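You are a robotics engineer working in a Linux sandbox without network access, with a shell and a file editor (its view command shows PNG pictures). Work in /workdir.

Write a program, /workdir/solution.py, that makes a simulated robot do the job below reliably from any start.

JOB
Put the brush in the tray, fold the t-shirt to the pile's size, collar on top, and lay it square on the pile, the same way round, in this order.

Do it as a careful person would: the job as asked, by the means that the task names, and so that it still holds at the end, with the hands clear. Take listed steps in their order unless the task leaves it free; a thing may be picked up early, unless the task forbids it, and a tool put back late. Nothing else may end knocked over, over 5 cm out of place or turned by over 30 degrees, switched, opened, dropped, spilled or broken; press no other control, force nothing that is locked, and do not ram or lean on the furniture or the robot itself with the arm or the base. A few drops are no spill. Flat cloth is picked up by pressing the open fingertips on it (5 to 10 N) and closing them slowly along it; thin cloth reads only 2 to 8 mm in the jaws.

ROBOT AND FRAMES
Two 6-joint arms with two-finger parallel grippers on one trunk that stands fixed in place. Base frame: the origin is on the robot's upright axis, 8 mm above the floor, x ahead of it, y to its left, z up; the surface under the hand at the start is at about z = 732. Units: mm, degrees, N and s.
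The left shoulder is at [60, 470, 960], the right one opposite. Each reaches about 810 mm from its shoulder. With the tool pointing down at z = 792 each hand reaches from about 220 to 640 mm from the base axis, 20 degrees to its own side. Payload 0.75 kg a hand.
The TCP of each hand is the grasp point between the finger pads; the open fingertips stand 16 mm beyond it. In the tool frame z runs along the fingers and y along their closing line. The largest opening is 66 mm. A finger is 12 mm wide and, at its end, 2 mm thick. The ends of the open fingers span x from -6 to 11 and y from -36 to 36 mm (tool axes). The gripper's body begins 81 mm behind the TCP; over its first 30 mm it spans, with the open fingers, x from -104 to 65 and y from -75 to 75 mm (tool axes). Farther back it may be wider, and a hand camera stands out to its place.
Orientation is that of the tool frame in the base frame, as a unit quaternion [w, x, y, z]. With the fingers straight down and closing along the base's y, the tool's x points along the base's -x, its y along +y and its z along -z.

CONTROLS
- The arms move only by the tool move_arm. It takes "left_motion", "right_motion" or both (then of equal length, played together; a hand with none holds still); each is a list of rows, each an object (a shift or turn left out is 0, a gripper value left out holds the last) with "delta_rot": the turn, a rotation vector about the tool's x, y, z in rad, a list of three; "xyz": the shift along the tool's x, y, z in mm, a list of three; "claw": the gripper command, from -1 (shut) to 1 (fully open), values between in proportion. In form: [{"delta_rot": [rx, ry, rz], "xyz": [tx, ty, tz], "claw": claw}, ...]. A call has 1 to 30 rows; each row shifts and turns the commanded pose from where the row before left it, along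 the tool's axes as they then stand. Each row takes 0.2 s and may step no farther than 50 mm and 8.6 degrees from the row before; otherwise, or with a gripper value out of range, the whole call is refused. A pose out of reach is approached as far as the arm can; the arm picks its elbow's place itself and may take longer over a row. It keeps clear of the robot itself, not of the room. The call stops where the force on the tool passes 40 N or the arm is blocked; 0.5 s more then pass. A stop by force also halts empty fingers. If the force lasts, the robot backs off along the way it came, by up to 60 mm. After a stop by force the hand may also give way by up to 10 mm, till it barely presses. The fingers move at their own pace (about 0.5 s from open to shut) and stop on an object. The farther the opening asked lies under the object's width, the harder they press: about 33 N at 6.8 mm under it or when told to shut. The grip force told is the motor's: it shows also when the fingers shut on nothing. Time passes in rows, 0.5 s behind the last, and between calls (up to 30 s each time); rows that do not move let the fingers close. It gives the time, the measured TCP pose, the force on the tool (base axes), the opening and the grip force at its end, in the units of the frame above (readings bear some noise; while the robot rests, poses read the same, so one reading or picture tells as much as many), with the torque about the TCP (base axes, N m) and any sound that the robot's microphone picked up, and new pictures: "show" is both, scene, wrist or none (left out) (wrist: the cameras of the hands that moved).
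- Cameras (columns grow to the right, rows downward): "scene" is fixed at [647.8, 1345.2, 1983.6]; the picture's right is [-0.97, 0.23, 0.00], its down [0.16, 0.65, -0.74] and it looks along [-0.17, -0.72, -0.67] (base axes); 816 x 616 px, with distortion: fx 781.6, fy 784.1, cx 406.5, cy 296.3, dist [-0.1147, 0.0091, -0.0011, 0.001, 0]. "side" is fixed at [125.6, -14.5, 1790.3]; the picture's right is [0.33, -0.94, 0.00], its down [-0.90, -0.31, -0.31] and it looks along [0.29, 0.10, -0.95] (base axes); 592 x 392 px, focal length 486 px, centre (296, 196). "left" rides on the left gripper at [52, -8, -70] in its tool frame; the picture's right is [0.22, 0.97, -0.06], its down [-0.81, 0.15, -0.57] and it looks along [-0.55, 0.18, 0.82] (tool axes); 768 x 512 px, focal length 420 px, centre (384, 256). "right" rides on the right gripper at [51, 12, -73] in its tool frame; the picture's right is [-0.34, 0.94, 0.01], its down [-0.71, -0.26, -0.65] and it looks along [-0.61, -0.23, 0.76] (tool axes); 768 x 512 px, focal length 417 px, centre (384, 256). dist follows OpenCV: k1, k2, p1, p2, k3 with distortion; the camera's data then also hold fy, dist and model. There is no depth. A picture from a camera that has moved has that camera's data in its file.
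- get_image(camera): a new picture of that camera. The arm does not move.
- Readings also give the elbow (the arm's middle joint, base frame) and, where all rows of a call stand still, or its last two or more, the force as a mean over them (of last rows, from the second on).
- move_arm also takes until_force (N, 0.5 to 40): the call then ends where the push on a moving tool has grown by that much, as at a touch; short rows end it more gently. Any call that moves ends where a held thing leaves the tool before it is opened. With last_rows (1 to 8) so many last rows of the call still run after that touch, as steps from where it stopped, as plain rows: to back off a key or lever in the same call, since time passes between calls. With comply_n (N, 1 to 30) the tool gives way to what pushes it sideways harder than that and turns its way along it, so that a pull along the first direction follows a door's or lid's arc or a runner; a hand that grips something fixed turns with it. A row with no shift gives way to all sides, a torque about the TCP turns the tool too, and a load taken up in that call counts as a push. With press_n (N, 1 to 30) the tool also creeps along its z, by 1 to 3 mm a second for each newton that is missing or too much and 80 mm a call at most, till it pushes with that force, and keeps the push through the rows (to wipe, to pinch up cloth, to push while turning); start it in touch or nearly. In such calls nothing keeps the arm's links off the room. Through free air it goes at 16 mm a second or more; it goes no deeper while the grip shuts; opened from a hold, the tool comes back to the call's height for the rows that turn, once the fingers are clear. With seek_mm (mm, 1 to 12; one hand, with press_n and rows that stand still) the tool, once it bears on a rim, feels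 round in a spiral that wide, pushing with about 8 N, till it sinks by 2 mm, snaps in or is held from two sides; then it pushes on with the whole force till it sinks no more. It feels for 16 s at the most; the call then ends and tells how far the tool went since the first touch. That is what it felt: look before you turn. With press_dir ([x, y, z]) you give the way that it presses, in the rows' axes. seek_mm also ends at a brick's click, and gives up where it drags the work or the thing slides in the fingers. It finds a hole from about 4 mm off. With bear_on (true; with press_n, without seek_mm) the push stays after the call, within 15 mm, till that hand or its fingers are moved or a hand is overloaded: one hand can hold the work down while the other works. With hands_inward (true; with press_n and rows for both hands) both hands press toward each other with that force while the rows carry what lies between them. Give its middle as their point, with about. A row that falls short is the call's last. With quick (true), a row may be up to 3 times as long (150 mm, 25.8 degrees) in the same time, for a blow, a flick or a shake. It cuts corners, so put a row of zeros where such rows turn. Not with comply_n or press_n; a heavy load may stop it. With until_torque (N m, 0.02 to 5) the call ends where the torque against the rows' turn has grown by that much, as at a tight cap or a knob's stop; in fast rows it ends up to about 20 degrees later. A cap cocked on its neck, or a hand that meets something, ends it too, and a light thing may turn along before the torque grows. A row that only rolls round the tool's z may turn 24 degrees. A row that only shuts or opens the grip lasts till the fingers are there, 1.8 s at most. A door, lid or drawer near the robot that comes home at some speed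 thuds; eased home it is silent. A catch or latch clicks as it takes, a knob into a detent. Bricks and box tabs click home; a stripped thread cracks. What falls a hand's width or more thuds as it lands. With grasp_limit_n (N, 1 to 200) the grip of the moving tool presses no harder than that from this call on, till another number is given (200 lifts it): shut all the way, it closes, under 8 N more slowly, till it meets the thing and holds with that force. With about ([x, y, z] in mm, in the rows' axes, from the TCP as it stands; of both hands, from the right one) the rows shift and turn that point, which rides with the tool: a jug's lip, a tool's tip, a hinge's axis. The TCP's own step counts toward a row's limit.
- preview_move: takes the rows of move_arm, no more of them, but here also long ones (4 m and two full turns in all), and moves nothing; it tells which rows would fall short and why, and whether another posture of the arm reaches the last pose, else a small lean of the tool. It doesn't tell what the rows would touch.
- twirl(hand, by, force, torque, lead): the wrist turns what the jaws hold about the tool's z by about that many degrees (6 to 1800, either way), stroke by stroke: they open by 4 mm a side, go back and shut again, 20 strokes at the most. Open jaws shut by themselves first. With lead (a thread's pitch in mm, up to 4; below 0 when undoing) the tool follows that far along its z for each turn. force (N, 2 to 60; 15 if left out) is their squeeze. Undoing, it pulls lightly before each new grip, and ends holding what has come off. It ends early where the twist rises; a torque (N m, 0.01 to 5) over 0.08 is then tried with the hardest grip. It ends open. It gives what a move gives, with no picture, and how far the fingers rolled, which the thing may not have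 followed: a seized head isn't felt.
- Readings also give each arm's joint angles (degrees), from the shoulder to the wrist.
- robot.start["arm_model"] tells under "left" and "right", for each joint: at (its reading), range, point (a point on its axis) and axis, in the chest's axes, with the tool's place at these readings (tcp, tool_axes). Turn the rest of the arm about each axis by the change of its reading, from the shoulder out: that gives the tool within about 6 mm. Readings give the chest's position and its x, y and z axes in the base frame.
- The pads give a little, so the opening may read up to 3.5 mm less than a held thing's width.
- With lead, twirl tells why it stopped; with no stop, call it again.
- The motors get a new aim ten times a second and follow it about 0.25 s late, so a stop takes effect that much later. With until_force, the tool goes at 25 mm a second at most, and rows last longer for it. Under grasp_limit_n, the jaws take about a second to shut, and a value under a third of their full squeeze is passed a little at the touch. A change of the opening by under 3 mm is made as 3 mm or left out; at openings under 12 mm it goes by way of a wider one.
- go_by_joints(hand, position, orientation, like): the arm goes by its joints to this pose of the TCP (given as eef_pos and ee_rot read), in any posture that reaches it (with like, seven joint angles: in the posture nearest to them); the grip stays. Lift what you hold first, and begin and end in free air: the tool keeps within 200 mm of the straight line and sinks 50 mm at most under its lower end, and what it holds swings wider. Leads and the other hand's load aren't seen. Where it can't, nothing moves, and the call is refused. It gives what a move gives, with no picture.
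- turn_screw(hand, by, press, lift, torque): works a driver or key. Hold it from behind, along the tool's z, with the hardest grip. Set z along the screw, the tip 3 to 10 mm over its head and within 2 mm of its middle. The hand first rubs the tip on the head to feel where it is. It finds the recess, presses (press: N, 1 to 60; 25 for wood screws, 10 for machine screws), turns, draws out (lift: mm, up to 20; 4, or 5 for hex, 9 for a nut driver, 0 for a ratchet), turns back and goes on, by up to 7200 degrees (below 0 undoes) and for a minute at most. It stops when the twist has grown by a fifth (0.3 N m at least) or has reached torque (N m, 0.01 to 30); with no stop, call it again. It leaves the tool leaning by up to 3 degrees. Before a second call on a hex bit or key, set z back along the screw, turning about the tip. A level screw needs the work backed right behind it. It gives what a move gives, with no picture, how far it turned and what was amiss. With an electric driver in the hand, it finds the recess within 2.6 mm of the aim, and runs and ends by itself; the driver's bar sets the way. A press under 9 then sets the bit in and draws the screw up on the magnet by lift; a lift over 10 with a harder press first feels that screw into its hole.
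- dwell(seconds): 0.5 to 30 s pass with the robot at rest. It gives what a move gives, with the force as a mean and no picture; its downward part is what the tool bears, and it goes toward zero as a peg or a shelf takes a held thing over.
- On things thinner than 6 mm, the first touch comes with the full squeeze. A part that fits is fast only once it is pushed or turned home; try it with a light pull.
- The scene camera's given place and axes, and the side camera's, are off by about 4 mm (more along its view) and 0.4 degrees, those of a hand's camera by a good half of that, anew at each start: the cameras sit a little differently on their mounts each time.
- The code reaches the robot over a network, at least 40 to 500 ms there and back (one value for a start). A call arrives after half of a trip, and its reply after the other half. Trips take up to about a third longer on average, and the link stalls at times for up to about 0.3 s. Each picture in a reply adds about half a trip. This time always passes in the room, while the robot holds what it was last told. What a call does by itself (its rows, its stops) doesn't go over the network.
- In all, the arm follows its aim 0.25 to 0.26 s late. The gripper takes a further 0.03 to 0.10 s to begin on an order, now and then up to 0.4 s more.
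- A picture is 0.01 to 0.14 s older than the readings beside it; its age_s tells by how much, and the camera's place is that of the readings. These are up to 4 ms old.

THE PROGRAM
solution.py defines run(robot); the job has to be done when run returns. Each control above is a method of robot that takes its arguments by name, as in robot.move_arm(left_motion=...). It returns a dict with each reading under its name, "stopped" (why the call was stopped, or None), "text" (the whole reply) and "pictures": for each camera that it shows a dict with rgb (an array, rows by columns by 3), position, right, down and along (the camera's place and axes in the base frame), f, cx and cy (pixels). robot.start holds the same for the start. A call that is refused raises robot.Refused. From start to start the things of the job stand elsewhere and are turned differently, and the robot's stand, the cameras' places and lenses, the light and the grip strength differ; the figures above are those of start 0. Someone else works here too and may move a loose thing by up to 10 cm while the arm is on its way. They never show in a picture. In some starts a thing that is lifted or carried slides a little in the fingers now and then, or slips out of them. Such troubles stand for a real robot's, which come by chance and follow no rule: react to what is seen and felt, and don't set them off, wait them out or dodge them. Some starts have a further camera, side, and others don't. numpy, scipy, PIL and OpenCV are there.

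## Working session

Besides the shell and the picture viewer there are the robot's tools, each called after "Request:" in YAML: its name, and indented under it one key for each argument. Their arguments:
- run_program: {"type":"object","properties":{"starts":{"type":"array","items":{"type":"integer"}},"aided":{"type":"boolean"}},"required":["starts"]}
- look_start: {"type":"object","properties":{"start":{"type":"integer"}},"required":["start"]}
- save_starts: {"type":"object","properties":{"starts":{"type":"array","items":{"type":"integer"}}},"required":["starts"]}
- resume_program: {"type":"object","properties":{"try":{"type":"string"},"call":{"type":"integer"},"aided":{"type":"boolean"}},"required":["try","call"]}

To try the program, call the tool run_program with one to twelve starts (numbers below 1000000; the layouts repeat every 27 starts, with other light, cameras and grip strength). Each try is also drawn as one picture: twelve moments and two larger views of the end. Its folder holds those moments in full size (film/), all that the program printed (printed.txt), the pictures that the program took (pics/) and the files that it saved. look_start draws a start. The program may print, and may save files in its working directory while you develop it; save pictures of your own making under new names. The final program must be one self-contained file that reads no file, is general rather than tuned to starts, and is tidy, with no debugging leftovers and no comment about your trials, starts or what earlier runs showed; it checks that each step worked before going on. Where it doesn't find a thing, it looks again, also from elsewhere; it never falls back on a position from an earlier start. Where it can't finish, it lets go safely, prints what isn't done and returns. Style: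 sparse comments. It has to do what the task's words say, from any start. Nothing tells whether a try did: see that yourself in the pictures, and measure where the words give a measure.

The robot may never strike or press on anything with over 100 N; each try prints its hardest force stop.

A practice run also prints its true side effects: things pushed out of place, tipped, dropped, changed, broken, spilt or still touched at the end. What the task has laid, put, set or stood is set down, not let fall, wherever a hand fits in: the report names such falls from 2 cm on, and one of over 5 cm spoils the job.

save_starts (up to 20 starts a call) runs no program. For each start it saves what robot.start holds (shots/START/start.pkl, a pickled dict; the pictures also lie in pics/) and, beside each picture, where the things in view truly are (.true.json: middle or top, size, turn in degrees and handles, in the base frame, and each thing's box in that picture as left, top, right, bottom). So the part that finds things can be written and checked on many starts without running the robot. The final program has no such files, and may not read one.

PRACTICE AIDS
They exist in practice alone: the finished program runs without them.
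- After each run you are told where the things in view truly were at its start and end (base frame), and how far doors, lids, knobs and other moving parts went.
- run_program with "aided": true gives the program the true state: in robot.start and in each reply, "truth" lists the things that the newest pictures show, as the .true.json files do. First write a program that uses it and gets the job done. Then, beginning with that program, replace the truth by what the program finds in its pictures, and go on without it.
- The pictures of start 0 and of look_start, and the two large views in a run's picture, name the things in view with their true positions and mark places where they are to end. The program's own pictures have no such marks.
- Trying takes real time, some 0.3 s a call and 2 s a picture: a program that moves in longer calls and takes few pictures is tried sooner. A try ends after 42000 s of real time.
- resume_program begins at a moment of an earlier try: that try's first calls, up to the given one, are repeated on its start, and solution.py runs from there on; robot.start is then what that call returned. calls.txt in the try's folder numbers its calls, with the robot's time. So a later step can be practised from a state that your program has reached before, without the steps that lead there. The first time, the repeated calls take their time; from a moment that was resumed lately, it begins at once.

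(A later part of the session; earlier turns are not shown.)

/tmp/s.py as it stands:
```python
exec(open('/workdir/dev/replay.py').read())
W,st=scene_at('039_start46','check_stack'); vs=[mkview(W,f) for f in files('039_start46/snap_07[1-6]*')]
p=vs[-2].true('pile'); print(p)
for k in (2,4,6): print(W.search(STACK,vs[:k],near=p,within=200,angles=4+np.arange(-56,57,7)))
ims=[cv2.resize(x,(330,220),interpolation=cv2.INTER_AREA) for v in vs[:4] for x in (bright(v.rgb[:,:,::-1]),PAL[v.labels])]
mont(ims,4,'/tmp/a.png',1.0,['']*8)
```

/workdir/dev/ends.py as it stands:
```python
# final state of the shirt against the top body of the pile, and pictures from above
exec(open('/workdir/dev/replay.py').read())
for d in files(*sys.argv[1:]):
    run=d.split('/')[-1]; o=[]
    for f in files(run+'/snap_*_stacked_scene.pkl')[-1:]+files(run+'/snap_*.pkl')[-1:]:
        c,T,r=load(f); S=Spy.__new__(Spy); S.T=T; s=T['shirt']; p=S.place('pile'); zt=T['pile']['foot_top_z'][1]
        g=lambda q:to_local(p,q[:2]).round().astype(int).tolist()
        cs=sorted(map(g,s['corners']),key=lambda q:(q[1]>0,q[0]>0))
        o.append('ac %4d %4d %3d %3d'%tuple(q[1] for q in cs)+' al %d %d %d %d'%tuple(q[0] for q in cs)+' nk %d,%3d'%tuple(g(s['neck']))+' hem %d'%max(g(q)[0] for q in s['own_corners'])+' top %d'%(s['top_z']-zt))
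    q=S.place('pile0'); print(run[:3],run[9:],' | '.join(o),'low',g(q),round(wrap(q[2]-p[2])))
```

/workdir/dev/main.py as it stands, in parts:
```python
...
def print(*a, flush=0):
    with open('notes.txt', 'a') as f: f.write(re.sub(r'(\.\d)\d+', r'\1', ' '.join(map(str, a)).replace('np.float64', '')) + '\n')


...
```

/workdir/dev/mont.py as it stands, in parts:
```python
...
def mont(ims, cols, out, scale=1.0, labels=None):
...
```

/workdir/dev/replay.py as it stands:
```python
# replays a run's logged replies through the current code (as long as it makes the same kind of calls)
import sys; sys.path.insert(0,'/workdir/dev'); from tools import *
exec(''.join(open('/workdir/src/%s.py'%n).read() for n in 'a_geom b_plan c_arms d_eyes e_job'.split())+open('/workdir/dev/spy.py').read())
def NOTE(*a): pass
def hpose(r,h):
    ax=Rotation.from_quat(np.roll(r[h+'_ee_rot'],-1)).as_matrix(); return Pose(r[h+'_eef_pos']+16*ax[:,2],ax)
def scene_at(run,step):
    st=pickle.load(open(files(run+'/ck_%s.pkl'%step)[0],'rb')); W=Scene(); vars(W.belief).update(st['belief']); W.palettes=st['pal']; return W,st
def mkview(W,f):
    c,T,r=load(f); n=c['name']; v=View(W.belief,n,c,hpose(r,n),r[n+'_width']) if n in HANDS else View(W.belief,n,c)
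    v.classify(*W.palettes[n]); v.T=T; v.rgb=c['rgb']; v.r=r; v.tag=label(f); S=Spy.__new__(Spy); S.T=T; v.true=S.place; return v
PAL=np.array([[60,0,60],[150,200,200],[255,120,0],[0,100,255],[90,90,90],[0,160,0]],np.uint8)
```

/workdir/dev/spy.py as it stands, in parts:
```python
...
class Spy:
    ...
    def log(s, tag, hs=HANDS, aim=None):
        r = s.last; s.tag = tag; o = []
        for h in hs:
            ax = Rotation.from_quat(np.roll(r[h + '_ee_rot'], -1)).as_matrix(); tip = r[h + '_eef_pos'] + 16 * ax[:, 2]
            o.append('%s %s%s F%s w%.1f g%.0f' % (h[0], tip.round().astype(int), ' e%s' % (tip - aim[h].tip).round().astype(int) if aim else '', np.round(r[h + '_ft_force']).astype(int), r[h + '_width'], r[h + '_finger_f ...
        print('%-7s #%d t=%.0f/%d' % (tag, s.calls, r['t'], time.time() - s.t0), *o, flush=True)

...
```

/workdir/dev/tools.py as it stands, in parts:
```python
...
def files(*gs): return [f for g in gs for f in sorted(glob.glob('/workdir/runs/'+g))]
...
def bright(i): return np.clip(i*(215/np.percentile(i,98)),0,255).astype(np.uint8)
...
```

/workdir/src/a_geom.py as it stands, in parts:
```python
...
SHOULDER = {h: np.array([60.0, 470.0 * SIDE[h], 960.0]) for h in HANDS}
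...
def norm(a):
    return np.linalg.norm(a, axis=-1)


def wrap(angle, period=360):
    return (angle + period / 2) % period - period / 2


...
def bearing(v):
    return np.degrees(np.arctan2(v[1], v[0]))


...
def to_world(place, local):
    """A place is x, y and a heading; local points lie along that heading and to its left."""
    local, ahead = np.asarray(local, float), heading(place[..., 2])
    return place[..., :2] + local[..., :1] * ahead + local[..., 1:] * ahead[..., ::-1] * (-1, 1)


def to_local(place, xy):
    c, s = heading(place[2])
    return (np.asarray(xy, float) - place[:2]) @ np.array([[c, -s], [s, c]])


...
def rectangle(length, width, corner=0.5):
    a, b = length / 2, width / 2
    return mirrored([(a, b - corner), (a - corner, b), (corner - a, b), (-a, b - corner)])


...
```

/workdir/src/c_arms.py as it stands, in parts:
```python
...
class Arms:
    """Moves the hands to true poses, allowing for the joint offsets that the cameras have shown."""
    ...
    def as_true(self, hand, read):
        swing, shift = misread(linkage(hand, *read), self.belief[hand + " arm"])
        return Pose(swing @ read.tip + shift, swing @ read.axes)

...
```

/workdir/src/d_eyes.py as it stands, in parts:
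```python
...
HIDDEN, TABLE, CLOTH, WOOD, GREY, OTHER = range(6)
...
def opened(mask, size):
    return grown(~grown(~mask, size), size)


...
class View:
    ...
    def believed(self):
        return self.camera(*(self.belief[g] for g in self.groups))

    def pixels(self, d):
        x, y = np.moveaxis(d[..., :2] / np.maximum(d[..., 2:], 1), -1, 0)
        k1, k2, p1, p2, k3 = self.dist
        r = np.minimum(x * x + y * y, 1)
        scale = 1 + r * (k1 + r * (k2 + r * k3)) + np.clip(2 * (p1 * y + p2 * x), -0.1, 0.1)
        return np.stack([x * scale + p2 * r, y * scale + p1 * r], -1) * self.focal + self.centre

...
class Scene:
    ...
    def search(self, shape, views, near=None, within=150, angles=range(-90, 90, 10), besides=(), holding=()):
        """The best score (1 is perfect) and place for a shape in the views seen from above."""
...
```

Request:
run_program:
  starts: [205,218,204,220,221,222,223,224,226,227,228,234]
  aided: true

```text
start 205: the program ran to its end; ended at 399 s after 284 calls; force stops 1, the hardest at 48 N; side effects: none; picture: runs/058_start205/film.png
truly, at the start (base frame, mm): brush middle [652.0, -115.0, 757.0], turned -12.0 degrees; tray top [239.0, 362.0, 743.0], turned -88.0 degrees; blue work t-shirt middle [383.0, 36.0, 743.0], its own corners (two of the hem, then the upper outer ends) [[246.0, -182.0, 740.0], [233.0, 246.0, 741.0], [339.0, 354.0, 742.0], [358.0, -284.0, 742.0]], the middle of its top edge [235.0, 32.0, 747.0], 59% lying open; tray middle [239.0, 362.0, 750.0], turned -88.0 degrees; spray bottle middle [751.0, 111.0, 873.0], turned -6.0 degrees
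truly, at the end (base frame, mm): brush middle [244.0, 364.0, 762.0], turned -177.0 degrees; tray top [240.0, 362.0, 743.0], turned -88.0 degrees; blue work t-shirt middle [361.0, -459.0, 792.0], its own corners (two of the hem, then the upper outer ends) [[488.0, -428.0, 783.0], [490.0, -482.0, 783.0], [373.0, -386.0, 800.0], [408.0, -514.0, 782.0]], the middle of its top edge [507.0, -442.0, 782.0], 27% lying open; folded blue work t-shirt middle [365.0, -458.0, 770.0], turned -79.0 degrees; folded blue work t-shirt middle [378.0, -456.0, 749.0], turned -82.0 degrees; tray middle [240.0, 362.0, 750.0], turned -88.0 degrees; glasses case middle [602.0, -532.0, 812.0], turned 91.0 degrees

start 218: the program ran to its end; ended at 384 s after 239 calls; force stops 0; side effects: none; picture: runs/058_start218/film.png
truly, at the start (base frame, mm): brush middle [691.0, -198.0, 765.0], turned 50.0 degrees; tray top [317.0, 397.0, 752.0], turned -87.0 degrees; blue work t-shirt middle [466.0, 74.0, 752.0], its own corners (two of the hem, then the upper outer ends) [[332.0, -147.0, 749.0], [313.0, 281.0, 750.0], [417.0, 391.0, 751.0], [446.0, -247.0, 751.0]], the middle of its top edge [318.0, 67.0, 756.0], 59% lying open; tray middle [317.0, 397.0, 760.0], turned -87.0 degrees
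truly, at the end (base frame, mm): brush middle [324.0, 394.0, 769.0], turned 3.0 degrees; tray top [317.0, 397.0, 752.0], turned -87.0 degrees; blue work t-shirt middle [453.0, -419.0, 800.0], its own corners (two of the hem, then the upper outer ends) [[577.0, -401.0, 792.0], [597.0, -465.0, 792.0], [499.0, -364.0, 799.0], [470.0, -469.0, 791.0]], the middle of its top edge [602.0, -423.0, 797.0], 29% lying open; folded blue work t-shirt middle [465.0, -419.0, 780.0], turned -90.0 degrees; tray middle [317.0, 397.0, 760.0], turned -87.0 degrees; folded blue work t-shirt middle [475.0, -432.0, 758.0], turned -92.0 degrees; glasses case middle [695.0, -471.0, 766.0], turned -121.0 degrees

start 204: the program ran to its end; ended at 342 s after 275 calls; force stops 0; side effects: none; picture: runs/058_start204/film.png
truly, at the start (base frame, mm): brush middle [713.0, -207.0, 759.0], turned -12.0 degrees; tray top [340.0, 367.0, 746.0], turned -91.0 degrees; blue work t-shirt middle [467.0, 34.0, 747.0], its own corners (two of the hem, then the upper outer ends) [[318.0, -177.0, 744.0], [328.0, 252.0, 745.0], [439.0, 354.0, 745.0], [425.0, -284.0, 745.0]], the middle of its top edge [318.0, 38.0, 751.0], 59% lying open; tray middle [340.0, 367.0, 754.0], turned -91.0 degrees; folded blue work t-shirt middle [433.0, -434.0, 774.0], turned -84.0 degrees; folded blue work t-shirt middle [449.0, -436.0, 753.0], turned -86.0 degrees
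truly, at the end (base frame, mm): brush middle [346.0, 365.0, 763.0], turned 180.0 degrees; tray top [340.0, 367.0, 746.0], turned -91.0 degrees; blue work t-shirt middle [437.0, -427.0, 795.0], its own corners (two of the hem, then the upper outer ends) [[570.0, -384.0, 785.0], [579.0, -448.0, 786.0], [458.0, -358.0, 800.0], [490.0, -483.0, 786.0]], the middle of its top edge [580.0, -401.0, 795.0], 27% lying open; folded blue work t-shirt middle [439.0, -426.0, 774.0], turned -80.0 degrees; folded blue work t-shirt middle [450.0, -426.0, 753.0], turned -84.0 degrees; tray middle [340.0, 367.0, 754.0], turned -91.0 degrees; glasses case middle [661.0, -549.0, 760.0], turned -130.0 degrees

start 220: the program ran to its end; ended at 330 s after 272 calls; force stops 3, the hardest at 46 N; side effects: none; picture: runs/058_start220/film.png
truly, at the start (base frame, mm): brush middle [686.0, -326.0, 764.0], turned -107.0 degrees; tray top [243.0, 352.0, 751.0], turned -90.0 degrees; blue work t-shirt middle [377.0, 22.0, 752.0], its own corners (two of the hem, then the upper outer ends) [[233.0, -192.0, 749.0], [234.0, 237.0, 750.0], [343.0, 341.0, 750.0], [343.0, -297.0, 750.0]], the middle of its top edge [229.0, 22.0, 756.0], 59% lying open; tray middle [243.0, 352.0, 759.0], turned -90.0 degrees; folded blue work t-shirt middle [379.0, -457.0, 779.0], turned -96.0 degrees
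truly, at the end (base frame, mm): brush middle [241.0, 346.0, 769.0], turned 180.0 degrees; tray top [243.0, 352.0, 751.0], turned -90.0 degrees; blue work t-shirt middle [367.0, -443.0, 803.0], its own corners (two of the hem, then the upper outer ends) [[481.0, -473.0, 791.0], [489.0, -508.0, 791.0], [410.0, -383.0, 815.0], [396.0, -513.0, 791.0]], the middle of its top edge [509.0, -461.0, 791.0], 25% lying open; folded blue work t-shirt middle [375.0, -444.0, 779.0], turned -98.0 degrees; folded blue work t-shirt middle [386.0, -460.0, 758.0], turned -100.0 degrees; tray middle [243.0, 352.0, 759.0], turned -90.0 degrees; glasses case middle [592.0, -563.0, 766.0], turned -104.0 degrees; glasses case middle [678.0, -558.0, 817.0], turned 177.0 degrees

start 221: the program ran to its end; ended at 279 s after 214 calls; force stops 0; side effects: none; picture: runs/058_start221/film.png
truly, at the start (base frame, mm): brush middle [729.0, -316.0, 762.0], turned -52.0 degrees; tray top [338.0, 302.0, 746.0], turned -96.0 degrees; blue work t-shirt middle [437.0, -40.0, 747.0], its own corners (two of the hem, then the upper outer ends) [[273.0, -239.0, 744.0], [316.0, 187.0, 745.0], [435.0, 281.0, 745.0], [371.0, -354.0, 745.0]], the middle of its top edge [290.0, -25.0, 751.0], 59% lying open; tray middle [338.0, 302.0, 754.0], turned -96.0 degrees; folded blue work t-shirt middle [405.0, -515.0, 774.0], turned -96.0 degrees
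truly, at the end (base frame, mm): brush middle [342.0, 298.0, 766.0], turned -5.0 degrees; tray top [338.0, 302.0, 747.0], turned -96.0 degrees; blue work t-shirt middle [383.0, -510.0, 797.0], its own corners (two of the hem, then the upper outer ends) [[507.0, -519.0, 786.0], [505.0, -584.0, 786.0], [427.0, -459.0, 794.0], [405.0, -574.0, 786.0]], the middle of its top edge [530.0, -528.0, 788.0], 27% lying open; folded blue work t-shirt middle [394.0, -509.0, 774.0], turned -96.0 degrees; folded blue work t-shirt middle [403.0, -521.0, 753.0], turned -98.0 degrees; tray middle [338.0, 302.0, 754.0], turned -96.0 degrees; glasses case middle [603.0, -613.0, 767.0], turned -99.0 degrees

start 222: the program ran to its end; ended at 376 s after 236 calls; force stops 0; side effects: none; picture: runs/058_start222/film.png
truly, at the start (base frame, mm): brush middle [674.0, -221.0, 759.0], turned -179.0 degrees; tray top [250.0, 367.0, 744.0], turned -85.0 degrees; blue work t-shirt middle [412.0, 50.0, 744.0], its own corners (two of the hem, then the upper outer ends) [[287.0, -176.0, 741.0], [251.0, 251.0, 742.0], [351.0, 365.0, 742.0], [405.0, -271.0, 742.0]], the middle of its top edge [264.0, 37.0, 748.0], 59% lying open; tray middle [250.0, 367.0, 752.0], turned -85.0 degrees; folded blue work t-shirt middle [441.0, -424.0, 771.0], turned -93.0 degrees
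truly, at the end (base frame, mm): brush middle [251.0, 363.0, 763.0], turned 6.0 degrees; tray top [250.0, 367.0, 744.0], turned -85.0 degrees; blue work t-shirt middle [433.0, -414.0, 792.0], its own corners (two of the hem, then the upper outer ends) [[561.0, -423.0, 783.0], [568.0, -469.0, 783.0], [476.0, -353.0, 791.0], [465.0, -497.0, 783.0]], the middle of its top edge [579.0, -417.0, 786.0], 26% lying open; folded blue work t-shirt middle [440.0, -413.0, 771.0], turned -92.0 degrees; folded blue work t-shirt middle [449.0, -428.0, 750.0], turned -94.0 degrees; tray middle [250.0, 367.0, 752.0], turned -85.0 degrees; glasses case middle [674.0, -467.0, 758.0], turned -80.0 degrees

start 223: the program ran to its end; ended at 336 s after 214 calls; force stops 0; side effects: none; picture: runs/058_start223/film.png
truly, at the start (base frame, mm): brush middle [705.0, -316.0, 751.0], turned 10.0 degrees; tray top [330.0, 232.0, 736.0], turned -94.0 degrees; blue work t-shirt middle [438.0, -108.0, 736.0], its own corners (two of the hem, then the upper outer ends) [[279.0, -310.0, 734.0], [312.0, 117.0, 734.0], [429.0, 213.0, 735.0], [379.0, -423.0, 735.0]], the middle of its top edge [290.0, -96.0, 740.0], 59% lying open; tray middle [330.0, 232.0, 744.0], turned -94.0 degrees; folded blue work t-shirt middle [386.0, -569.0, 764.0], turned -99.0 degrees; folded blue work t-shirt middle [396.0, -585.0, 742.0], turned -101.0 degrees
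truly, at the end (base frame, mm): brush middle [331.0, 229.0, 755.0], turned -5.0 degrees; tray top [330.0, 232.0, 736.0], turned -94.0 degrees; blue work t-shirt middle [392.0, -568.0, 785.0], its own corners (two of the hem, then the upper outer ends) [[522.0, -571.0, 776.0], [526.0, -640.0, 776.0], [447.0, -521.0, 784.0], [415.0, -634.0, 776.0]], the middle of its top edge [537.0, -588.0, 786.0], 28% lying open; folded blue work t-shirt middle [399.0, -565.0, 764.0], turned -97.0 degrees; folded blue work t-shirt middle [408.0, -579.0, 742.0], turned -100.0 degrees; tray middle [330.0, 232.0, 744.0], turned -94.0 degrees

start 224: the program ran to its end; ended at 349 s after 240 calls; force stops 0; side effects: none; picture: runs/058_start224/film.png
truly, at the start (base frame, mm): brush middle [696.0, -171.0, 751.0], turned 95.0 degrees; tray top [264.0, 175.0, 736.0], turned -83.0 degrees; blue work t-shirt middle [436.0, -136.0, 737.0], its own corners (two of the hem, then the upper outer ends) [[319.0, -366.0, 734.0], [268.0, 59.0, 735.0], [364.0, 176.0, 735.0], [440.0, -457.0, 735.0]], the middle of its top edge [289.0, -154.0, 741.0], 59% lying open; tray middle [264.0, 175.0, 744.0], turned -83.0 degrees
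truly, at the end (base frame, mm): brush middle [268.0, 169.0, 755.0], turned 7.0 degrees; tray top [264.0, 175.0, 736.0], turned -83.0 degrees; blue work t-shirt middle [489.0, -641.0, 787.0], its own corners (two of the hem, then the upper outer ends) [[609.0, -633.0, 776.0], [644.0, -659.0, 776.0], [532.0, -575.0, 784.0], [521.0, -709.0, 776.0]], the middle of its top edge [627.0, -599.0, 778.0], 26% lying open; folded blue work t-shirt middle [499.0, -633.0, 764.0], turned -80.0 degrees; tray middle [264.0, 175.0, 744.0], turned -83.0 degrees; folded blue work t-shirt middle [511.0, -640.0, 743.0], turned -84.0 degrees

start 226: the program ran to its end; ended at 337 s after 273 calls; force stops 0; side effects: none; picture: runs/058_start226/film.png
truly, at the start (base frame, mm): brush middle [669.0, -159.0, 761.0], turned 153.0 degrees; tray top [251.0, 372.0, 747.0], turned -89.0 degrees; blue work t-shirt middle [393.0, 45.0, 746.0], its own corners (two of the hem, then the upper outer ends) [[254.0, -172.0, 744.0], [244.0, 256.0, 744.0], [351.0, 364.0, 745.0], [366.0, -274.0, 745.0]], the middle of its top edge [244.0, 42.0, 750.0], 59% lying open; tray middle [251.0, 372.0, 755.0], turned -89.0 degrees
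truly, at the end (base frame, mm): brush middle [247.0, 378.0, 766.0], turned 1.0 degrees; tray top [251.0, 372.0, 747.0], turned -89.0 degrees; blue work t-shirt middle [361.0, -444.0, 798.0], its own corners (two of the hem, then the upper outer ends) [[497.0, -426.0, 786.0], [490.0, -460.0, 786.0], [380.0, -372.0, 799.0], [421.0, -504.0, 786.0]], the middle of its top edge [504.0, -421.0, 796.0], 26% lying open; folded blue work t-shirt middle [370.0, -440.0, 774.0], turned -81.0 degrees; folded blue work t-shirt middle [381.0, -436.0, 752.0], turned -86.0 degrees; tray middle [251.0, 372.0, 755.0], turned -89.0 degrees; glasses case middle [602.0, -506.0, 760.0], turned -71.0 degrees

start 227: the program ran to its end; ended at 416 s after 340 calls; force stops 9, the hardest at 51 N; side effects: none; picture: runs/058_start227/film.png
truly, at the start (base frame, mm): brush middle [697.0, -192.0, 760.0], turned -67.0 degrees; tray top [344.0, 384.0, 747.0], turned -89.0 degrees; blue work t-shirt middle [483.0, 56.0, 747.0], its own corners (two of the hem, then the upper outer ends) [[342.0, -160.0, 745.0], [336.0, 268.0, 745.0], [444.0, 374.0, 746.0], [452.0, -264.0, 746.0]], the middle of its top edge [334.0, 54.0, 751.0], 59% lying open; tray middle [344.0, 384.0, 755.0], turned -89.0 degrees; folded blue work t-shirt middle [477.0, -421.0, 775.0], turned -97.0 degrees; folded blue work t-shirt middle [488.0, -436.0, 753.0], turned -100.0 degrees
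truly, at the end (base frame, mm): brush middle [349.0, 381.0, 765.0], turned -179.0 degrees; tray top [344.0, 384.0, 747.0], turned -89.0 degrees; blue work t-shirt middle [441.0, -419.0, 796.0], its own corners (two of the hem, then the upper outer ends) [[570.0, -426.0, 787.0], [570.0, -479.0, 787.0], [485.0, -358.0, 795.0], [462.0, -492.0, 786.0]], the middle of its top edge [587.0, -432.0, 793.0], 26% lying open; folded blue work t-shirt middle [450.0, -419.0, 775.0], turned -96.0 degrees; tray middle [344.0, 384.0, 755.0], turned -89.0 degrees; folded blue work t-shirt middle [458.0, -433.0, 753.0], turned -99.0 degrees; glasses case middle [692.0, -494.0, 761.0], turned -105.0 degrees

start 228: the program ran to its end; ended at 316 s after 244 calls; force stops 0; side effects: none; picture: runs/058_start228/film.png
truly, at the start (base frame, mm): brush middle [660.0, -376.0, 755.0], turned 53.0 degrees; tray top [310.0, 334.0, 741.0], turned -90.0 degrees; blue work t-shirt middle [445.0, 4.0, 742.0], its own corners (two of the hem, then the upper outer ends) [[302.0, -211.0, 739.0], [300.0, 218.0, 740.0], [409.0, 323.0, 740.0], [412.0, -315.0, 740.0]], the middle of its top edge [296.0, 4.0, 746.0], 59% lying open; tray middle [310.0, 334.0, 749.0], turned -90.0 degrees; folded blue work t-shirt middle [410.0, -492.0, 769.0], turned -88.0 degrees; folded blue work t-shirt middle [423.0, -501.0, 748.0], turned -91.0 degrees
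truly, at the end (base frame, mm): brush middle [314.0, 326.0, 759.0], turned -180.0 degrees; tray top [310.0, 334.0, 741.0], turned -90.0 degrees; blue work t-shirt middle [385.0, -481.0, 791.0], its own corners (two of the hem, then the upper outer ends) [[509.0, -463.0, 781.0], [531.0, -500.0, 781.0], [417.0, -413.0, 789.0], [421.0, -535.0, 781.0]], the middle of its top edge [531.0, -466.0, 786.0], 28% lying open; folded blue work t-shirt middle [396.0, -479.0, 769.0], turned -82.0 degrees; folded blue work t-shirt middle [407.0, -482.0, 748.0], turned -86.0 degrees; tray middle [310.0, 334.0, 749.0], turned -90.0 degrees; glasses case middle [676.0, -545.0, 756.0], turned -89.0 degrees

start 234: the program ran to its end; ended at 341 s after 231 calls; force stops 0; side effects: none; picture: runs/058_start234/film.png
truly, at the start (base frame, mm): brush middle [672.0, -334.0, 758.0], turned 13.0 degrees; tray top [317.0, 324.0, 743.0], turned -93.0 degrees; blue work t-shirt middle [435.0, -12.0, 743.0], its own corners (two of the hem, then the upper outer ends) [[282.0, -219.0, 740.0], [302.0, 209.0, 741.0], [416.0, 308.0, 742.0], [386.0, -329.0, 742.0]], the middle of its top edge [287.0, -5.0, 747.0], 59% lying open; tray middle [317.0, 324.0, 750.0], turned -93.0 degrees; folded blue work t-shirt middle [420.0, -488.0, 771.0], turned -92.0 degrees; folded blue work t-shirt middle [432.0, -498.0, 749.0], turned -95.0 degrees
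truly, at the end (base frame, mm): brush middle [321.0, 319.0, 762.0], turned -2.0 degrees; tray top [317.0, 324.0, 743.0], turned -93.0 degrees; blue work t-shirt middle [399.0, -481.0, 792.0], its own corners (two of the hem, then the upper outer ends) [[536.0, -473.0, 783.0], [536.0, -527.0, 783.0], [433.0, -419.0, 792.0], [437.0, -548.0, 782.0]], the middle of its top edge [547.0, -487.0, 792.0], 27% lying open; folded blue work t-shirt middle [405.0, -480.0, 771.0], turned -91.0 degrees; folded blue work t-shirt middle [415.0, -489.0, 749.0], turned -93.0 degrees; tray middle [317.0, 324.0, 750.0], turned -93.0 degrees; glasses case middle [631.0, -610.0, 756.0], turned -110.0 degrees
```

```bash
cd /workdir; python3 dev/ends.py '058*' | sed 's/ac.*| ac/ac/'; grep -h "  !\|TROUBLE" runs/058_*/notes.txt | cut -c1-110; python3 dev/pushes.py 22 '058*' | cut -c1-200
```

```text
058 204 ac -112 -114 107 121 al -140 134 -128 132 nk 143,  0 hem 136 top 35 low [11, -2] -4
058 205 ac -112 -115 108 112 al -145 132 -127 138 nk 142,-11 hem 126 top 38 low [13, -1] -3
058 218 ac -117 -122 111 121 al -146 128 -149 121 nk 137, -4 hem 132 top 38 low [10, -13] -2
058 220 ac -111 -111 101 117 al -143 127 -130 128 nk 135,  2 hem 122 top 51 low [13, -14] -2
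058 221 ac -108 -114 109 112 al -146 126 -138 130 nk 137, -5 hem 118 top 42 low [10, -11] -2
058 222 ac -106 -115 106 112 al -144 123 -137 133 nk 139,  1 hem 130 top 34 low [10, -15] -2
058 223 ac -114 -124 114 118 al -144 131 -143 129 nk 140, -6 hem 135 top 36 low [11, -13] -3
058 224 ac -110 -113  82 115 al -139 130 -139 120 nk 131,  9 hem 137 top 49 low [13, -4] -4
058 226 ac -107 -120  82 119 al -147 114 -143 128 nk 135, -2 hem 128 top 40 low [11, 2] -5
058 227 ac -110 -114 101 117 al -142 127 -132 127 nk 138,  1 hem 126 top 44 low [9, -13] -3
058 228 ac -110 -120  99 119 al -150 126 -146 127 nk 135, -6 hem 131 top 47 low [10, -5] -4
058 234 ac -108 -117 105 119 al -146 128 -136 130 nk 142, -5 hem 132 top 36 low [10, -9] -2
   ! 230 pushed ['stopped in row 3 (right hand): the force on the tool passed its limit at 48 N (the readings 
   ! 220 pushed ['stopped in row 2 (right hand): the force on the tool passed its limit at 46 N (the readings 
   ! 230 pushed ['stopped in row 3 (right hand): the force on the tool passed its limit at 40 N (the readings 
   ! 240 pushed ['stopped in row 3 (right hand): the force on the tool passed its limit at 40 N (the readings 
   ! 217 stroke ['stopped in row 2 (right hand): the force on the tool passed its limit at 51 N (the readings 
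   ! 227 pushed ['stopped in row 4 (right hand): the force on the tool passed its limit at 44 N (the readings 
   ! 238 pushed ['stopped in row 3 (right hand): the force on the tool passed its limit at 44 N (the readings 
   ! 259 pushed ['stopped in row 2 (right hand): the force on the tool passed its limit at 43 N (the readings 
   ! 269 stroke ['stopped in row 2 (right hand): the force on the tool passed its limit at 49 N (the readings 
   ! 279 pushed ['stopped in row 4 (right hand): the force on the tool passed its limit at 40 N (the readings 
   ! 301 pushed ['stopped in row 2 (right hand): the force on the tool passed its limit at 47 N (the readings 
   ! 311 stroke ['stopped in row 2 (right hand): the force on the tool passed its limit at 45 N (the readings 
   ! 321 stroke ['stopped in row 2 (right hand): the force on the tool passed its limit at 42 N (the readings 
204 zt-1 r353 lean r/t [0.27, 0.08] move 59.0 z7 F[2,-1,4] z4 F[-11,-7,19] z5 F[-8,-2,4] z4 F[-9,-4,7]
205 zt+0 r282 lean r/t [0.55, 0.38] move 68.0 z8 F[-3,1,5] z6 F[-4,0,4] z6 F[1,-2,5] z6 F[-1,0,2]STOP
205 zt+0 r288 lean r/t [0.57, 0.37] move 65.0 z6 F[-6,2,12] z6 F[-10,4,12] z6 F[-16,-12,24] z7 F[-4,-2,2] z6 F[-6,-1,5]
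220 zt+0 r280 lean r/t [0.32, 0.29] move 41.0 z10 F[1,-1,5] z6 F[1,1,3] z3 F[-25,-9,25] z3 F[-3,0,4]STOP
220 zt+0 r262 lean r/t [0.35, 0.26] move 35.0 z7 F[0,2,4] z4 F[-10,-2,8] z4 F[5,1,-2]STOP
220 zt+0 r258 lean r/t [0.35, 0.25] move 40.0 z7 F[2,1,4] z3 F[-15,-4,16] z3 F[-1,2,0]STOP
227 zt-1 r352 lean r/t [0.4, 0.27] move -1.0 z6 F[-6,-1,8] z5 F[-16,-2,12] z6 F[-2,1,4]STOP
227 zt-1 r340 lean r/t [0.4, 0.27] move 37.0 z7 F[0,0,5] z5 F[-21,-10,26] z6 F[3,0,-1]STOP
227 zt-1 r297 lean r/t [0.22, 0.37] move 40.0 z10 F[0,0,4] z5 F[-8,-2,10] z5 F[-20,-14,24] z5 F[5,1,-3]STOP
227 zt-1 r392 lean r/t [0.41, 0.25] move 9.0 z6 F[-4,1,9] z5 F[-25,-9,26] z6 F[1,1,1]STOP
227 zt-1 r369 lean r/t [0.41, 0.25] move -19.0 z6 F[-3,1,5] z6 F[-9,2,5] z5 F[-2,0,4]STOP
227 zt-1 r414 lean r/t [0.34, 0.15] move 38.0 z6 F[2,0,3] z5 F[-21,-7,23] z5 F[7,3,-1]STOP
227 zt-1 r210 lean r/t [0.05, -0.54] move 21.0 z8 F[-4,0,5] z7 F[-4,-2,3] z6 F[-23,14,22] z6 F[0,3,7]STOP
227 zt-1 r227 lean r/t [0.12, -0.37] move 26.0 z7 F[0,-1,3] z5 F[-3,-2,3] z5 F[-2,0,7]STOP
227 zt-1 r241 lean r/t [0.18, -0.45] move 29.0 z8 F[-1,-2,4] z7 F[-4,-3,3] z6 F[-3,1,7]STOP
```

```bash
cd /workdir && cat > dev/pushes2.py <<'E'
# per push: radius, direction, drop of the lowest finger corner, its height, largest upward force, achieved/planned travel
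exec(open('/workdir/dev/replay.py').read()); import re
rows=[]
for d in files(*sys.argv[1:]):
    run=d.split('/')[-1]; W,st=scene_at(run,'return_pile'); ar=Arms.__new__(Arms); ar.belief=W.belief; zt=st['T']['tray']['foot_top_z'][0]
    m=re.search(r'== check_stack #\d+ t=(\d+)',open(d+'/notes.txt').read()); t0=float(m[1]) if m else 0; cur=[]
    for name,kw,r in log(run):
        if r['t']<t0 or name!='move_arm': continue
        p=ar.as_true('right',hpose(r,'right'))
        if p.tip[2]<zt+26: cur.append((p,r))
        elif cur:
            p0=cur[0][0]; rad=p0.tip[:2]-SHOULDER['right'][:2]; drop=-(np.array([[x,y,0] for x in (-6,11) for y in (-6,6)])@p0.axes[2]).min()
            zs=[p.tip[2]-W.table for p,r in cur[1:]] or [99]
            rows.append((norm(rad),abs(wrap(bearing(cur[-1][0].tip-p0.tip)-bearing(rad))),drop,min(zs),max(zs),max(r['right_ft_force'][2] for p,r in cur),any(bool(r['stopped']) for p,r in cur))); cur=[]
R=np.array(rows)
for a,b in ((0,45),(45,75),(75,105),(105,135),(135,181)):
    for c,d in ((0,420),(420,520),(520,900)):
        q=R[(R[:,1]>=a)&(R[:,1]<b)&(R[:,0]>=c)&(R[:,0]<d)]
        if len(q): print('dir %3d-%3d r %3d-%3d n %2d drop %.1f zmin %.1f (%.0f..%.0f) zmax %.1f (%.0f) Fz %.0f (%.0f) stops %d'%(a,b,c,d,len(q),q[:,2].mean(),q[:,3].mean(),q[:,3].min(),q[:,3].max(),q[:,4].mean(),q[:,4].max(),q[:,5].mean(),q[:,5].max(),q[:,6].sum()))
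E
python3 dev/pushes2.py '052*' '058*'; sed -n '/== fold_shirt/,/== check_stack/p' runs/058_start218/notes.txt | grep -v "stroke\|drawn" | cut -c1-260 | grep -v "^tracked"; grep -h "^plan \|^pinch\|^laid" runs/058_start218/notes.txt | cut -c1-200
```

```text
dir   0- 45 r   0-420 n 16 drop 5.0 zmin 4.0 (2..6) zmax 4.9 (6) Fz 15 (26) stops 13
dir  45- 75 r   0-420 n  4 drop 5.7 zmin 4.9 (4..6) zmax 5.6 (7) Fz 14 (24) stops 1
dir  45- 75 r 420-520 n  1 drop 3.5 zmin 1.3 (1..1) zmax 4.5 (5) Fz 6 (6) stops 0
dir  75-105 r   0-420 n  9 drop 4.2 zmin 1.6 (-0..5) zmax 5.1 (7) Fz 5 (9) stops 0
dir  75-105 r 420-520 n  3 drop 3.9 zmin 0.8 (-2..3) zmax 3.7 (4) Fz 6 (8) stops 0
dir 105-135 r   0-420 n  7 drop 4.2 zmin 0.1 (-2..4) zmax 4.6 (5) Fz 4 (6) stops 0
dir 105-135 r 420-520 n  2 drop 3.5 zmin -0.9 (-1..-1) zmax 3.8 (5) Fz 3 (4) stops 0
dir 105-135 r 520-900 n  1 drop 4.8 zmin 3.2 (3..3) zmax 3.3 (3) Fz 8 (8) stops 0
dir 135-181 r   0-420 n  4 drop 4.2 zmin 1.1 (-0..4) zmax 5.0 (6) Fz 5 (9) stops 0
dir 135-181 r 420-520 n 35 drop 3.3 zmin -0.2 (-3..3) zmax 2.9 (5) Fz 4 (6) stops 0
dir 135-181 r 520-900 n 14 drop 2.4 zmin -0.7 (-3..2) zmax 1.8 (3) Fz 4 (6) stops 0
== fold_shirt #106 t=163/1275 
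folded  #111 t=167/1281 zt+0 s[4 1 -3][304 238] p[-2 0 1][288 222] pile [454 -426 2] low [13 -11] -2 | shirt [575 98 -102] corners [[-143,-100],[132,-117],[145,117],[-133,100]] neck [146 2] top 55
== measure_folded #112 t=171/1282 
== fetch_pile #157 t=250/1373 
plan2   #157 t=250/1373 29.9
in2     #165 t=263/1417 l e[-3 -1 0] F[-9 4 3] w56.0 g0 r e[-32 17 -4] F[-15 -10 11] w56.0 g0
shut2   #166 t=264/1467 l e[4 0 1] F[8 -4 0] w7.5 g20 r e[5 -5 -2] F[4 4 4] w6.8 g18
lay     #171 t=272/1752 l e[-6 -3 -5] F[-2 15 -10] w7.0 g18 r e[-1 1 -7] F[2 3 6] w6.2 g16
laid    #178 t=284/2140 l e[2 0 1] F[0 -3 2] w7.0 g18 r e[0 0 1] F[2 0 3] w6.2 g16
stacked #183 t=293/2231 zt-0 p[2 4 1][290 223] pile [399 -247 -96] low [14 -14] -2 | shirt [400 -236 -97] corners [[-147,-114],[126,-124],[124,119],[-146,120]] neck [137 -7] top 77
== stack_shirt #184 t=295/2232 
== check_stack #190 t=302/2239 
plan    #78 t=110/423 {'left': 112,'right': -112} [570 98 -15] [420 -238 -5] 34.6
pinch   #92 t=140/734 l e[12 -6 -4] F[8 -7 11] w8.0 g12 r e[4 1 -1] F[4 9 10] w7.5 g10
laid    #103 t=156/1223 l e[2 0 2] F[2 -1 3] w7.2 g9 r e[-1 -4 -6] F[-1 -2 2] w7.0 g9
laid    #178 t=284/2140 l e[2 0 1] F[0 -3 2] w7.0 g18 r e[0 0 1] F[2 0 3] w6.2 g16
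```

```bash
cd /workdir && cat dev/lays1.py | head -20; for r in runs/052_* runs/058_*; do echo "${r##*start} $(grep -h '^pinch' $r/notes.txt | tail -1| sed 's/^[^l]*l e/l e/; s/F\[[^]]*\]//g') $(grep -h '^folded' $r/notes.txt | sed 's/.*s\[\([^]]*\)\]\[\([^]]*\)\].*corners/\2/')"; done | cut -c1-220
```

```text
exec(open('/workdir/dev/replay.py').read())
for d in files(*sys.argv[1:]):
    run=d.split('/')[-1]; fs=files(run+'/snap_*_measure_folded_scene.pkl')
    if not fs: continue
    c,T,r=load(fs[0]); S=Spy.__new__(Spy); S.T=T; s=T['shirt']; p=S.place('shirt'); side=1 if p[2]>0 else -1; zt=T['tray']['foot_top_z'][0]
    g=lambda q:[*(to_local(p,q[:2])*(1,-side)).round().astype(int).tolist(),int(q[2]-zt)]
    cs=sorted(map(g,s['corners']),key=lambda q:(q[1]>0,q[0]>0))
    print(run[:3],run[9:],'%+d'%side,'NB NC FB FC',str(cs).replace(' ',''),'own',str([g(q) for q in s['own_corners']]).replace(' ',''),'top',int(s['top_z']-zt))
112 l e[5 -3 -7]  w8.3 g9 r e[3 1 -2]  w7.9 g5 295 216 [[-138,-88],[123,-113],[149,113],[-134,88]] neck [145 12] top 50
117 l e[-1 -7 -4]  w7.5 g10 r e[11 -3 0]  w8.1 g7 297 236 [[-138,-96],[131,-109],[140,109],[-132,96]] neck [139 4] top 53
118 l e[7 -3 -5]  w7.7 g11 r e[4 0 -3]  w7.3 g11 292 236 [[-133,-102],[126,-115],[139,115],[-131,102]] neck [143 13] top 41
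120 l e[6 -4 -5]  w7.7 g13 r e[3 0 -3]  w8.3 g12 292 233 [[-137,-103],[127,-112],[140,112],[-129,103]] neck [144 9] top 38
121 l e[6 -4 -3]  w8.1 g10 r e[5 -1 0]  w7.6 g9 289 238 [[-141,-107],[133,-109],[130,109],[-122,107]] neck [132 13] top 49
122 l e[6 -5 -3]  w8.2 g31 r e[6 0 1]  w7.1 g15 298 236 [[-135,-107],[134,-115],[138,115],[-138,107]] neck [144 0] top 48
125 l e[5 -4 -3]  w7.8 g10 r e[4 -1 0]  w7.4 g10 305 218 [[-144,-90],[127,-111],[149,111],[-133,90]] neck [146 7] top 42
126 l e[5 -6 -6]  w6.7 g28 r e[6 -1 -3]  w7.3 g10 292 236 [[-138,-106],[136,-104],[138,104],[-136,106]] neck [144 11] top 39
131 l e[7 -5 -6]  w7.4 g20 r e[7 1 -1]  w9.2 g25 298 223 [[-140,-91],[122,-115],[147,115],[-128,91]] neck [146 4] top 58
204 l e[6 -4 -1]  w8.1 g11 r e[4 0 1]  w7.8 g9 295 234 [[-139,-108],[131,-115],[128,115],[-120,108]] neck [143 3] top 45
205 l e[8 -2 -3]  w8.1 g10 r e[2 4 0]  w7.5 g12 297 233 [[-140,-111],[126,-119],[133,119],[-118,111]] neck [144 5] top 47
218 l e[12 -6 -4]  w8.0 g12 r e[4 1 -1]  w7.5 g10 304 238 [[-143,-100],[132,-117],[145,117],[-133,100]] neck [146 2] top 55
220 l e[4 -5 -4]  w7.6 g15 r e[4 3 2]  w8.1 g10 288 224 [[-134,-101],[126,-112],[133,112],[-125,101]] neck [139 14] top 54
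221 l e[5 -6 -5]  w8.1 g7 r e[10 4 0]  w7.0 g22 299 226 [[-138,-90],[125,-114],[140,114],[-126,90]] neck [147 -2] top 47
222 l e[5 -4 -4]  w8.1 g12 r e[6 -1 -3]  w6.0 g22 299 238 [[-142,-97],[124,-119],[146,119],[-128,97]] neck [147 4] top 38
223 l e[2 -8 -4]  w7.8 g10 r e[10 0 -3]  w7.8 g9 300 242 [[-135,-113],[139,-117],[137,117],[-140,113]] neck [145 3] top 38
224 l e[5 -10 0]  w7.2 g12 r e[9 1 1]  w6.8 g11 289 232 [[-137,-82],[133,-113],[132,113],[-129,82]] neck [141 10] top 61
226 l e[6 -5 -5]  w8.4 g10 r e[4 1 -1]  w5.9 g25 297 235 [[-137,-94],[122,-117],[142,117],[-127,94]] neck [148 5] top 41
227 l e[6 -7 -2]  w8.0 g11 r e[6 0 0]  w8.0 g9 288 233 [[-141,-102],[128,-117],[126,117],[-114,102]] neck [140 2] top 49
228 l e[5 -6 -4]  w6.8 g28 r e[5 -1 -2]  w7.8 g8 298 235 [[-144,-100],[129,-122],[144,122],[-130,100]] neck [147 -4] top 44
234 l e[6 -5 -3]  w7.8 g13 r e[5 -1 -1]  w7.4 g8 297 242 [[-139,-103],[127,-117],[143,117],[-131,103]] neck [148 1] top 38
```

```bash
cd /workdir && cat > dev/judge2.py <<'E'
# calibrated top views of the final stack in aided runs, in the true pile's axes; extents of the silhouette
exec(open('/workdir/dev/replay.py').read())
L=np.stack(np.meshgrid(np.arange(190,-190,-1.),np.arange(160,-160,-1.),indexing='ij'),-1); ims=[]; labs=[]
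for d in files(*sys.argv[2:]):
    run=d.split('/')[-1]; W,st=scene_at(run,[s for s in ('return_pile','check_stack') if files(run+'/ck_%s.pkl'%s)][0]); v=mkview(W,files(run+'/snap_*_right.pkl')[-1]); p=v.true('pile'); pos,ax=v.believed()
    px=v.pixels((np.insert(to_world(p,L),2,v.T['pile']['centre'][2]+20,-1)-pos)@ax).astype(np.float32); im=cv2.remap(v.rgb[:,:,::-1].copy(),px,None,cv2.INTER_CUBIC)
    m=opened(cv2.remap(v.labels,px,None,cv2.INTER_NEAREST)==CLOTH,5); P=L[m]; s=v.T['shirt']
    print(run,'along',P[:,0].min(),P[:,0].max(),'across',P[:,1].min(),P[:,1].max(),'rect',np.sort(cv2.minAreaRect(P.astype(np.float32))[1]).round(),{k:s[k] for k in s if k in('size','open','spread','flat')})
    im=bright(im)
    for g,col in ((0,(0,255,0)),(15,(0,0,255))): cv2.rectangle(im,(160-117-g,190-151-g),(160+117+g,190+151+g),col,1)
    for q in s['corners']: a,b=to_local(p,q[:2]); cv2.circle(im,(int(160-b),int(190-a)),3,(0,255,255),-1)
    ims.append(im); labs.append(run[9:])
print(s,v.T['pile'])
mont(ims,int(sys.argv[1]),'/tmp/a.png',1.0,labs)
E
python3 dev/judge2.py 4 '058*'
```

```text
058_start204 along -139.0 162.0 across -122.0 124.0 rect [241. 301.] {}
058_start205 along -146.0 153.0 across -118.0 127.0 rect [243. 296.] {}
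058_start218 along -162.0 157.0 across -132.0 127.0 rect [265. 311.] {}
058_start220 along -140.0 151.0 across -118.0 120.0 rect [232. 292.] {}
058_start221 along -152.0 142.0 across -125.0 123.0 rect [246. 296.] {}
058_start222 along -146.0 153.0 across -120.0 118.0 rect [235. 301.] {}
058_start223 along -151.0 158.0 across -127.0 121.0 rect [248. 309.] {}
058_start224 along -174.0 119.0 across -159.0 -5.0 rect [155. 292.] {}
058_start226 along -152.0 144.0 across -121.0 119.0 rect [240. 296.] {}
058_start227 along -146.0 146.0 across -119.0 123.0 rect [242. 292.] {}
058_start228 along -156.0 151.0 across -124.0 123.0 rect [247. 307.] {}
058_start234 along -149.0 156.0 across -120.0 119.0 rect [239. 305.] {}
{'name': 'blue work t-shirt', 'centre': [399.0, -481.0, 792.0], 'corners': [[537.0, -363.0, 787.0], [271.0, -373.0, 801.0], [257.0, -585.0, 803.0], [531.0, -599.0, 795.0]], 'top_z': 817.0, 'own_corners': [[536.0, -473.0, 783.0], [536.0, -527.0, 783.0], [433.0, -419.0, 792.0], [437.0, -548.0, 782.0]], 'lies_open': 0.27, 'neck': [547.0, -487.0, 792.0]} {'name': 'folded blue work t-shirt', 'centre': [405.0, -480.0, 771.0], 'size': [234.0, 303.0, 21.0], 'yaw': -91.0, 'tilt': 0, 'foot_top_z': [760.0, 781.0]}
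```

View /tmp/a.png

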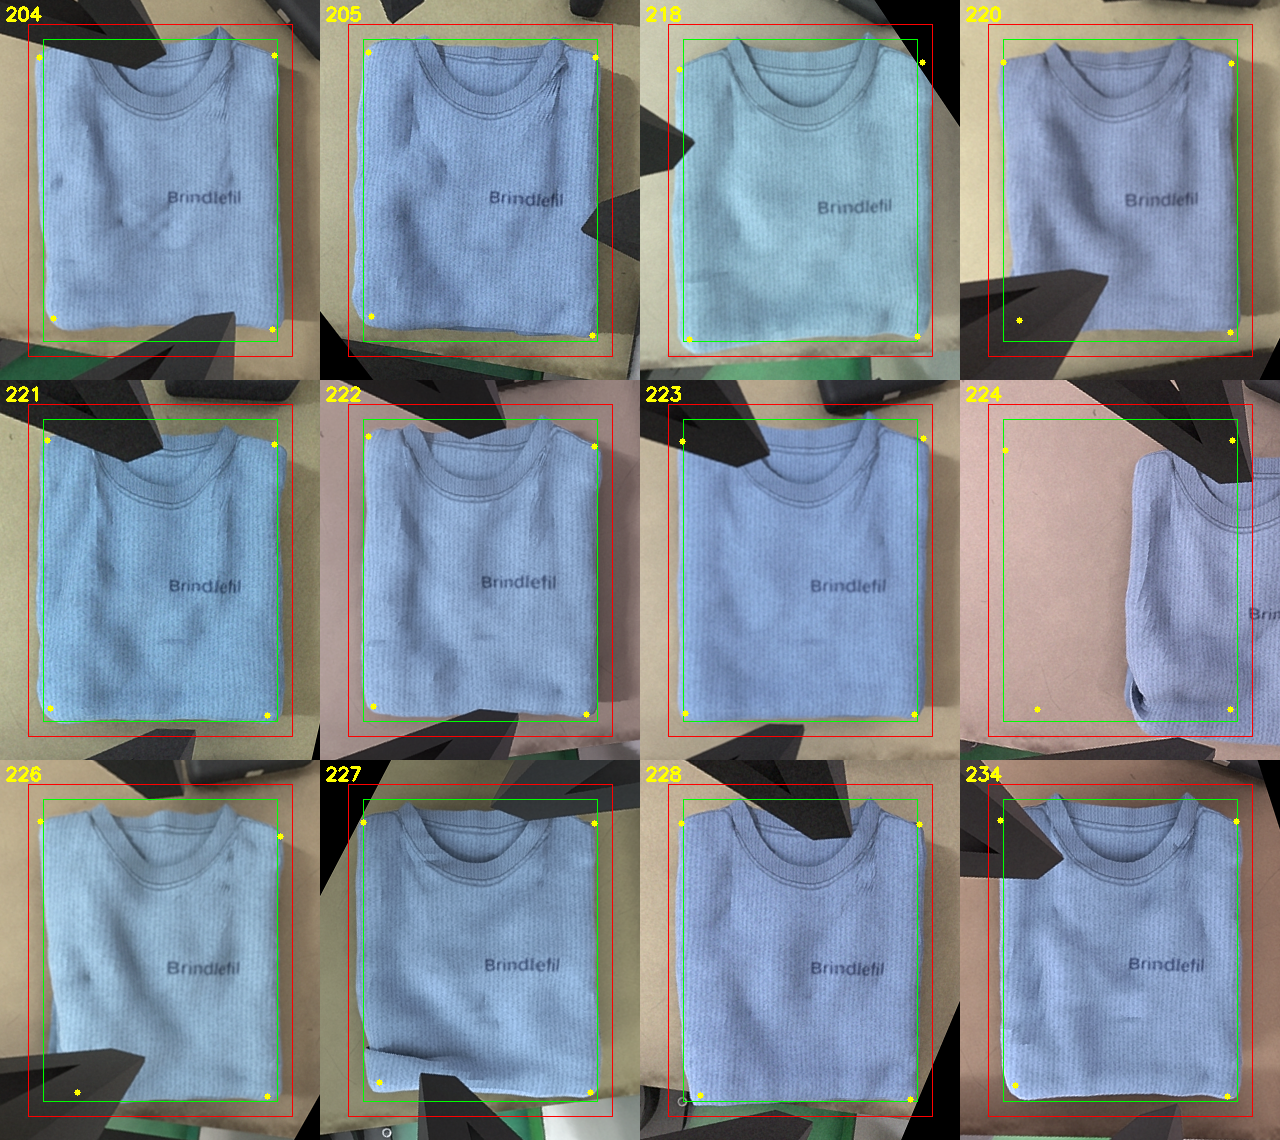

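```bash
cd /workdir/dev && head -3 crop.py | cut -c1-200; python3 crop.py 4 380 400 '058_start22[04678]/snap_*_stacked_scene.pkl' '058_start22[23]/snap_*_stacked_scene.pkl' '052_start131/snap_*_stacked_scene.pkl'; cp /tmp/a.png /tmp/b.png; python3 crop.py 4 380 400 '058_start22[04678]/snap_*_check_stack_right.pkl' '058_start22[23]/snap_*_check_stack_right.pkl' '052_start131/snap_*_check_stack_right.pkl'
```

```text
# crops round the shirt: crop.py cols size span patterns...
exec(open('/workdir/dev/replay.py').read())
cols,S,span=map(int,sys.argv[1:4]); ims=[]; fs=files(*sys.argv[4:])
```

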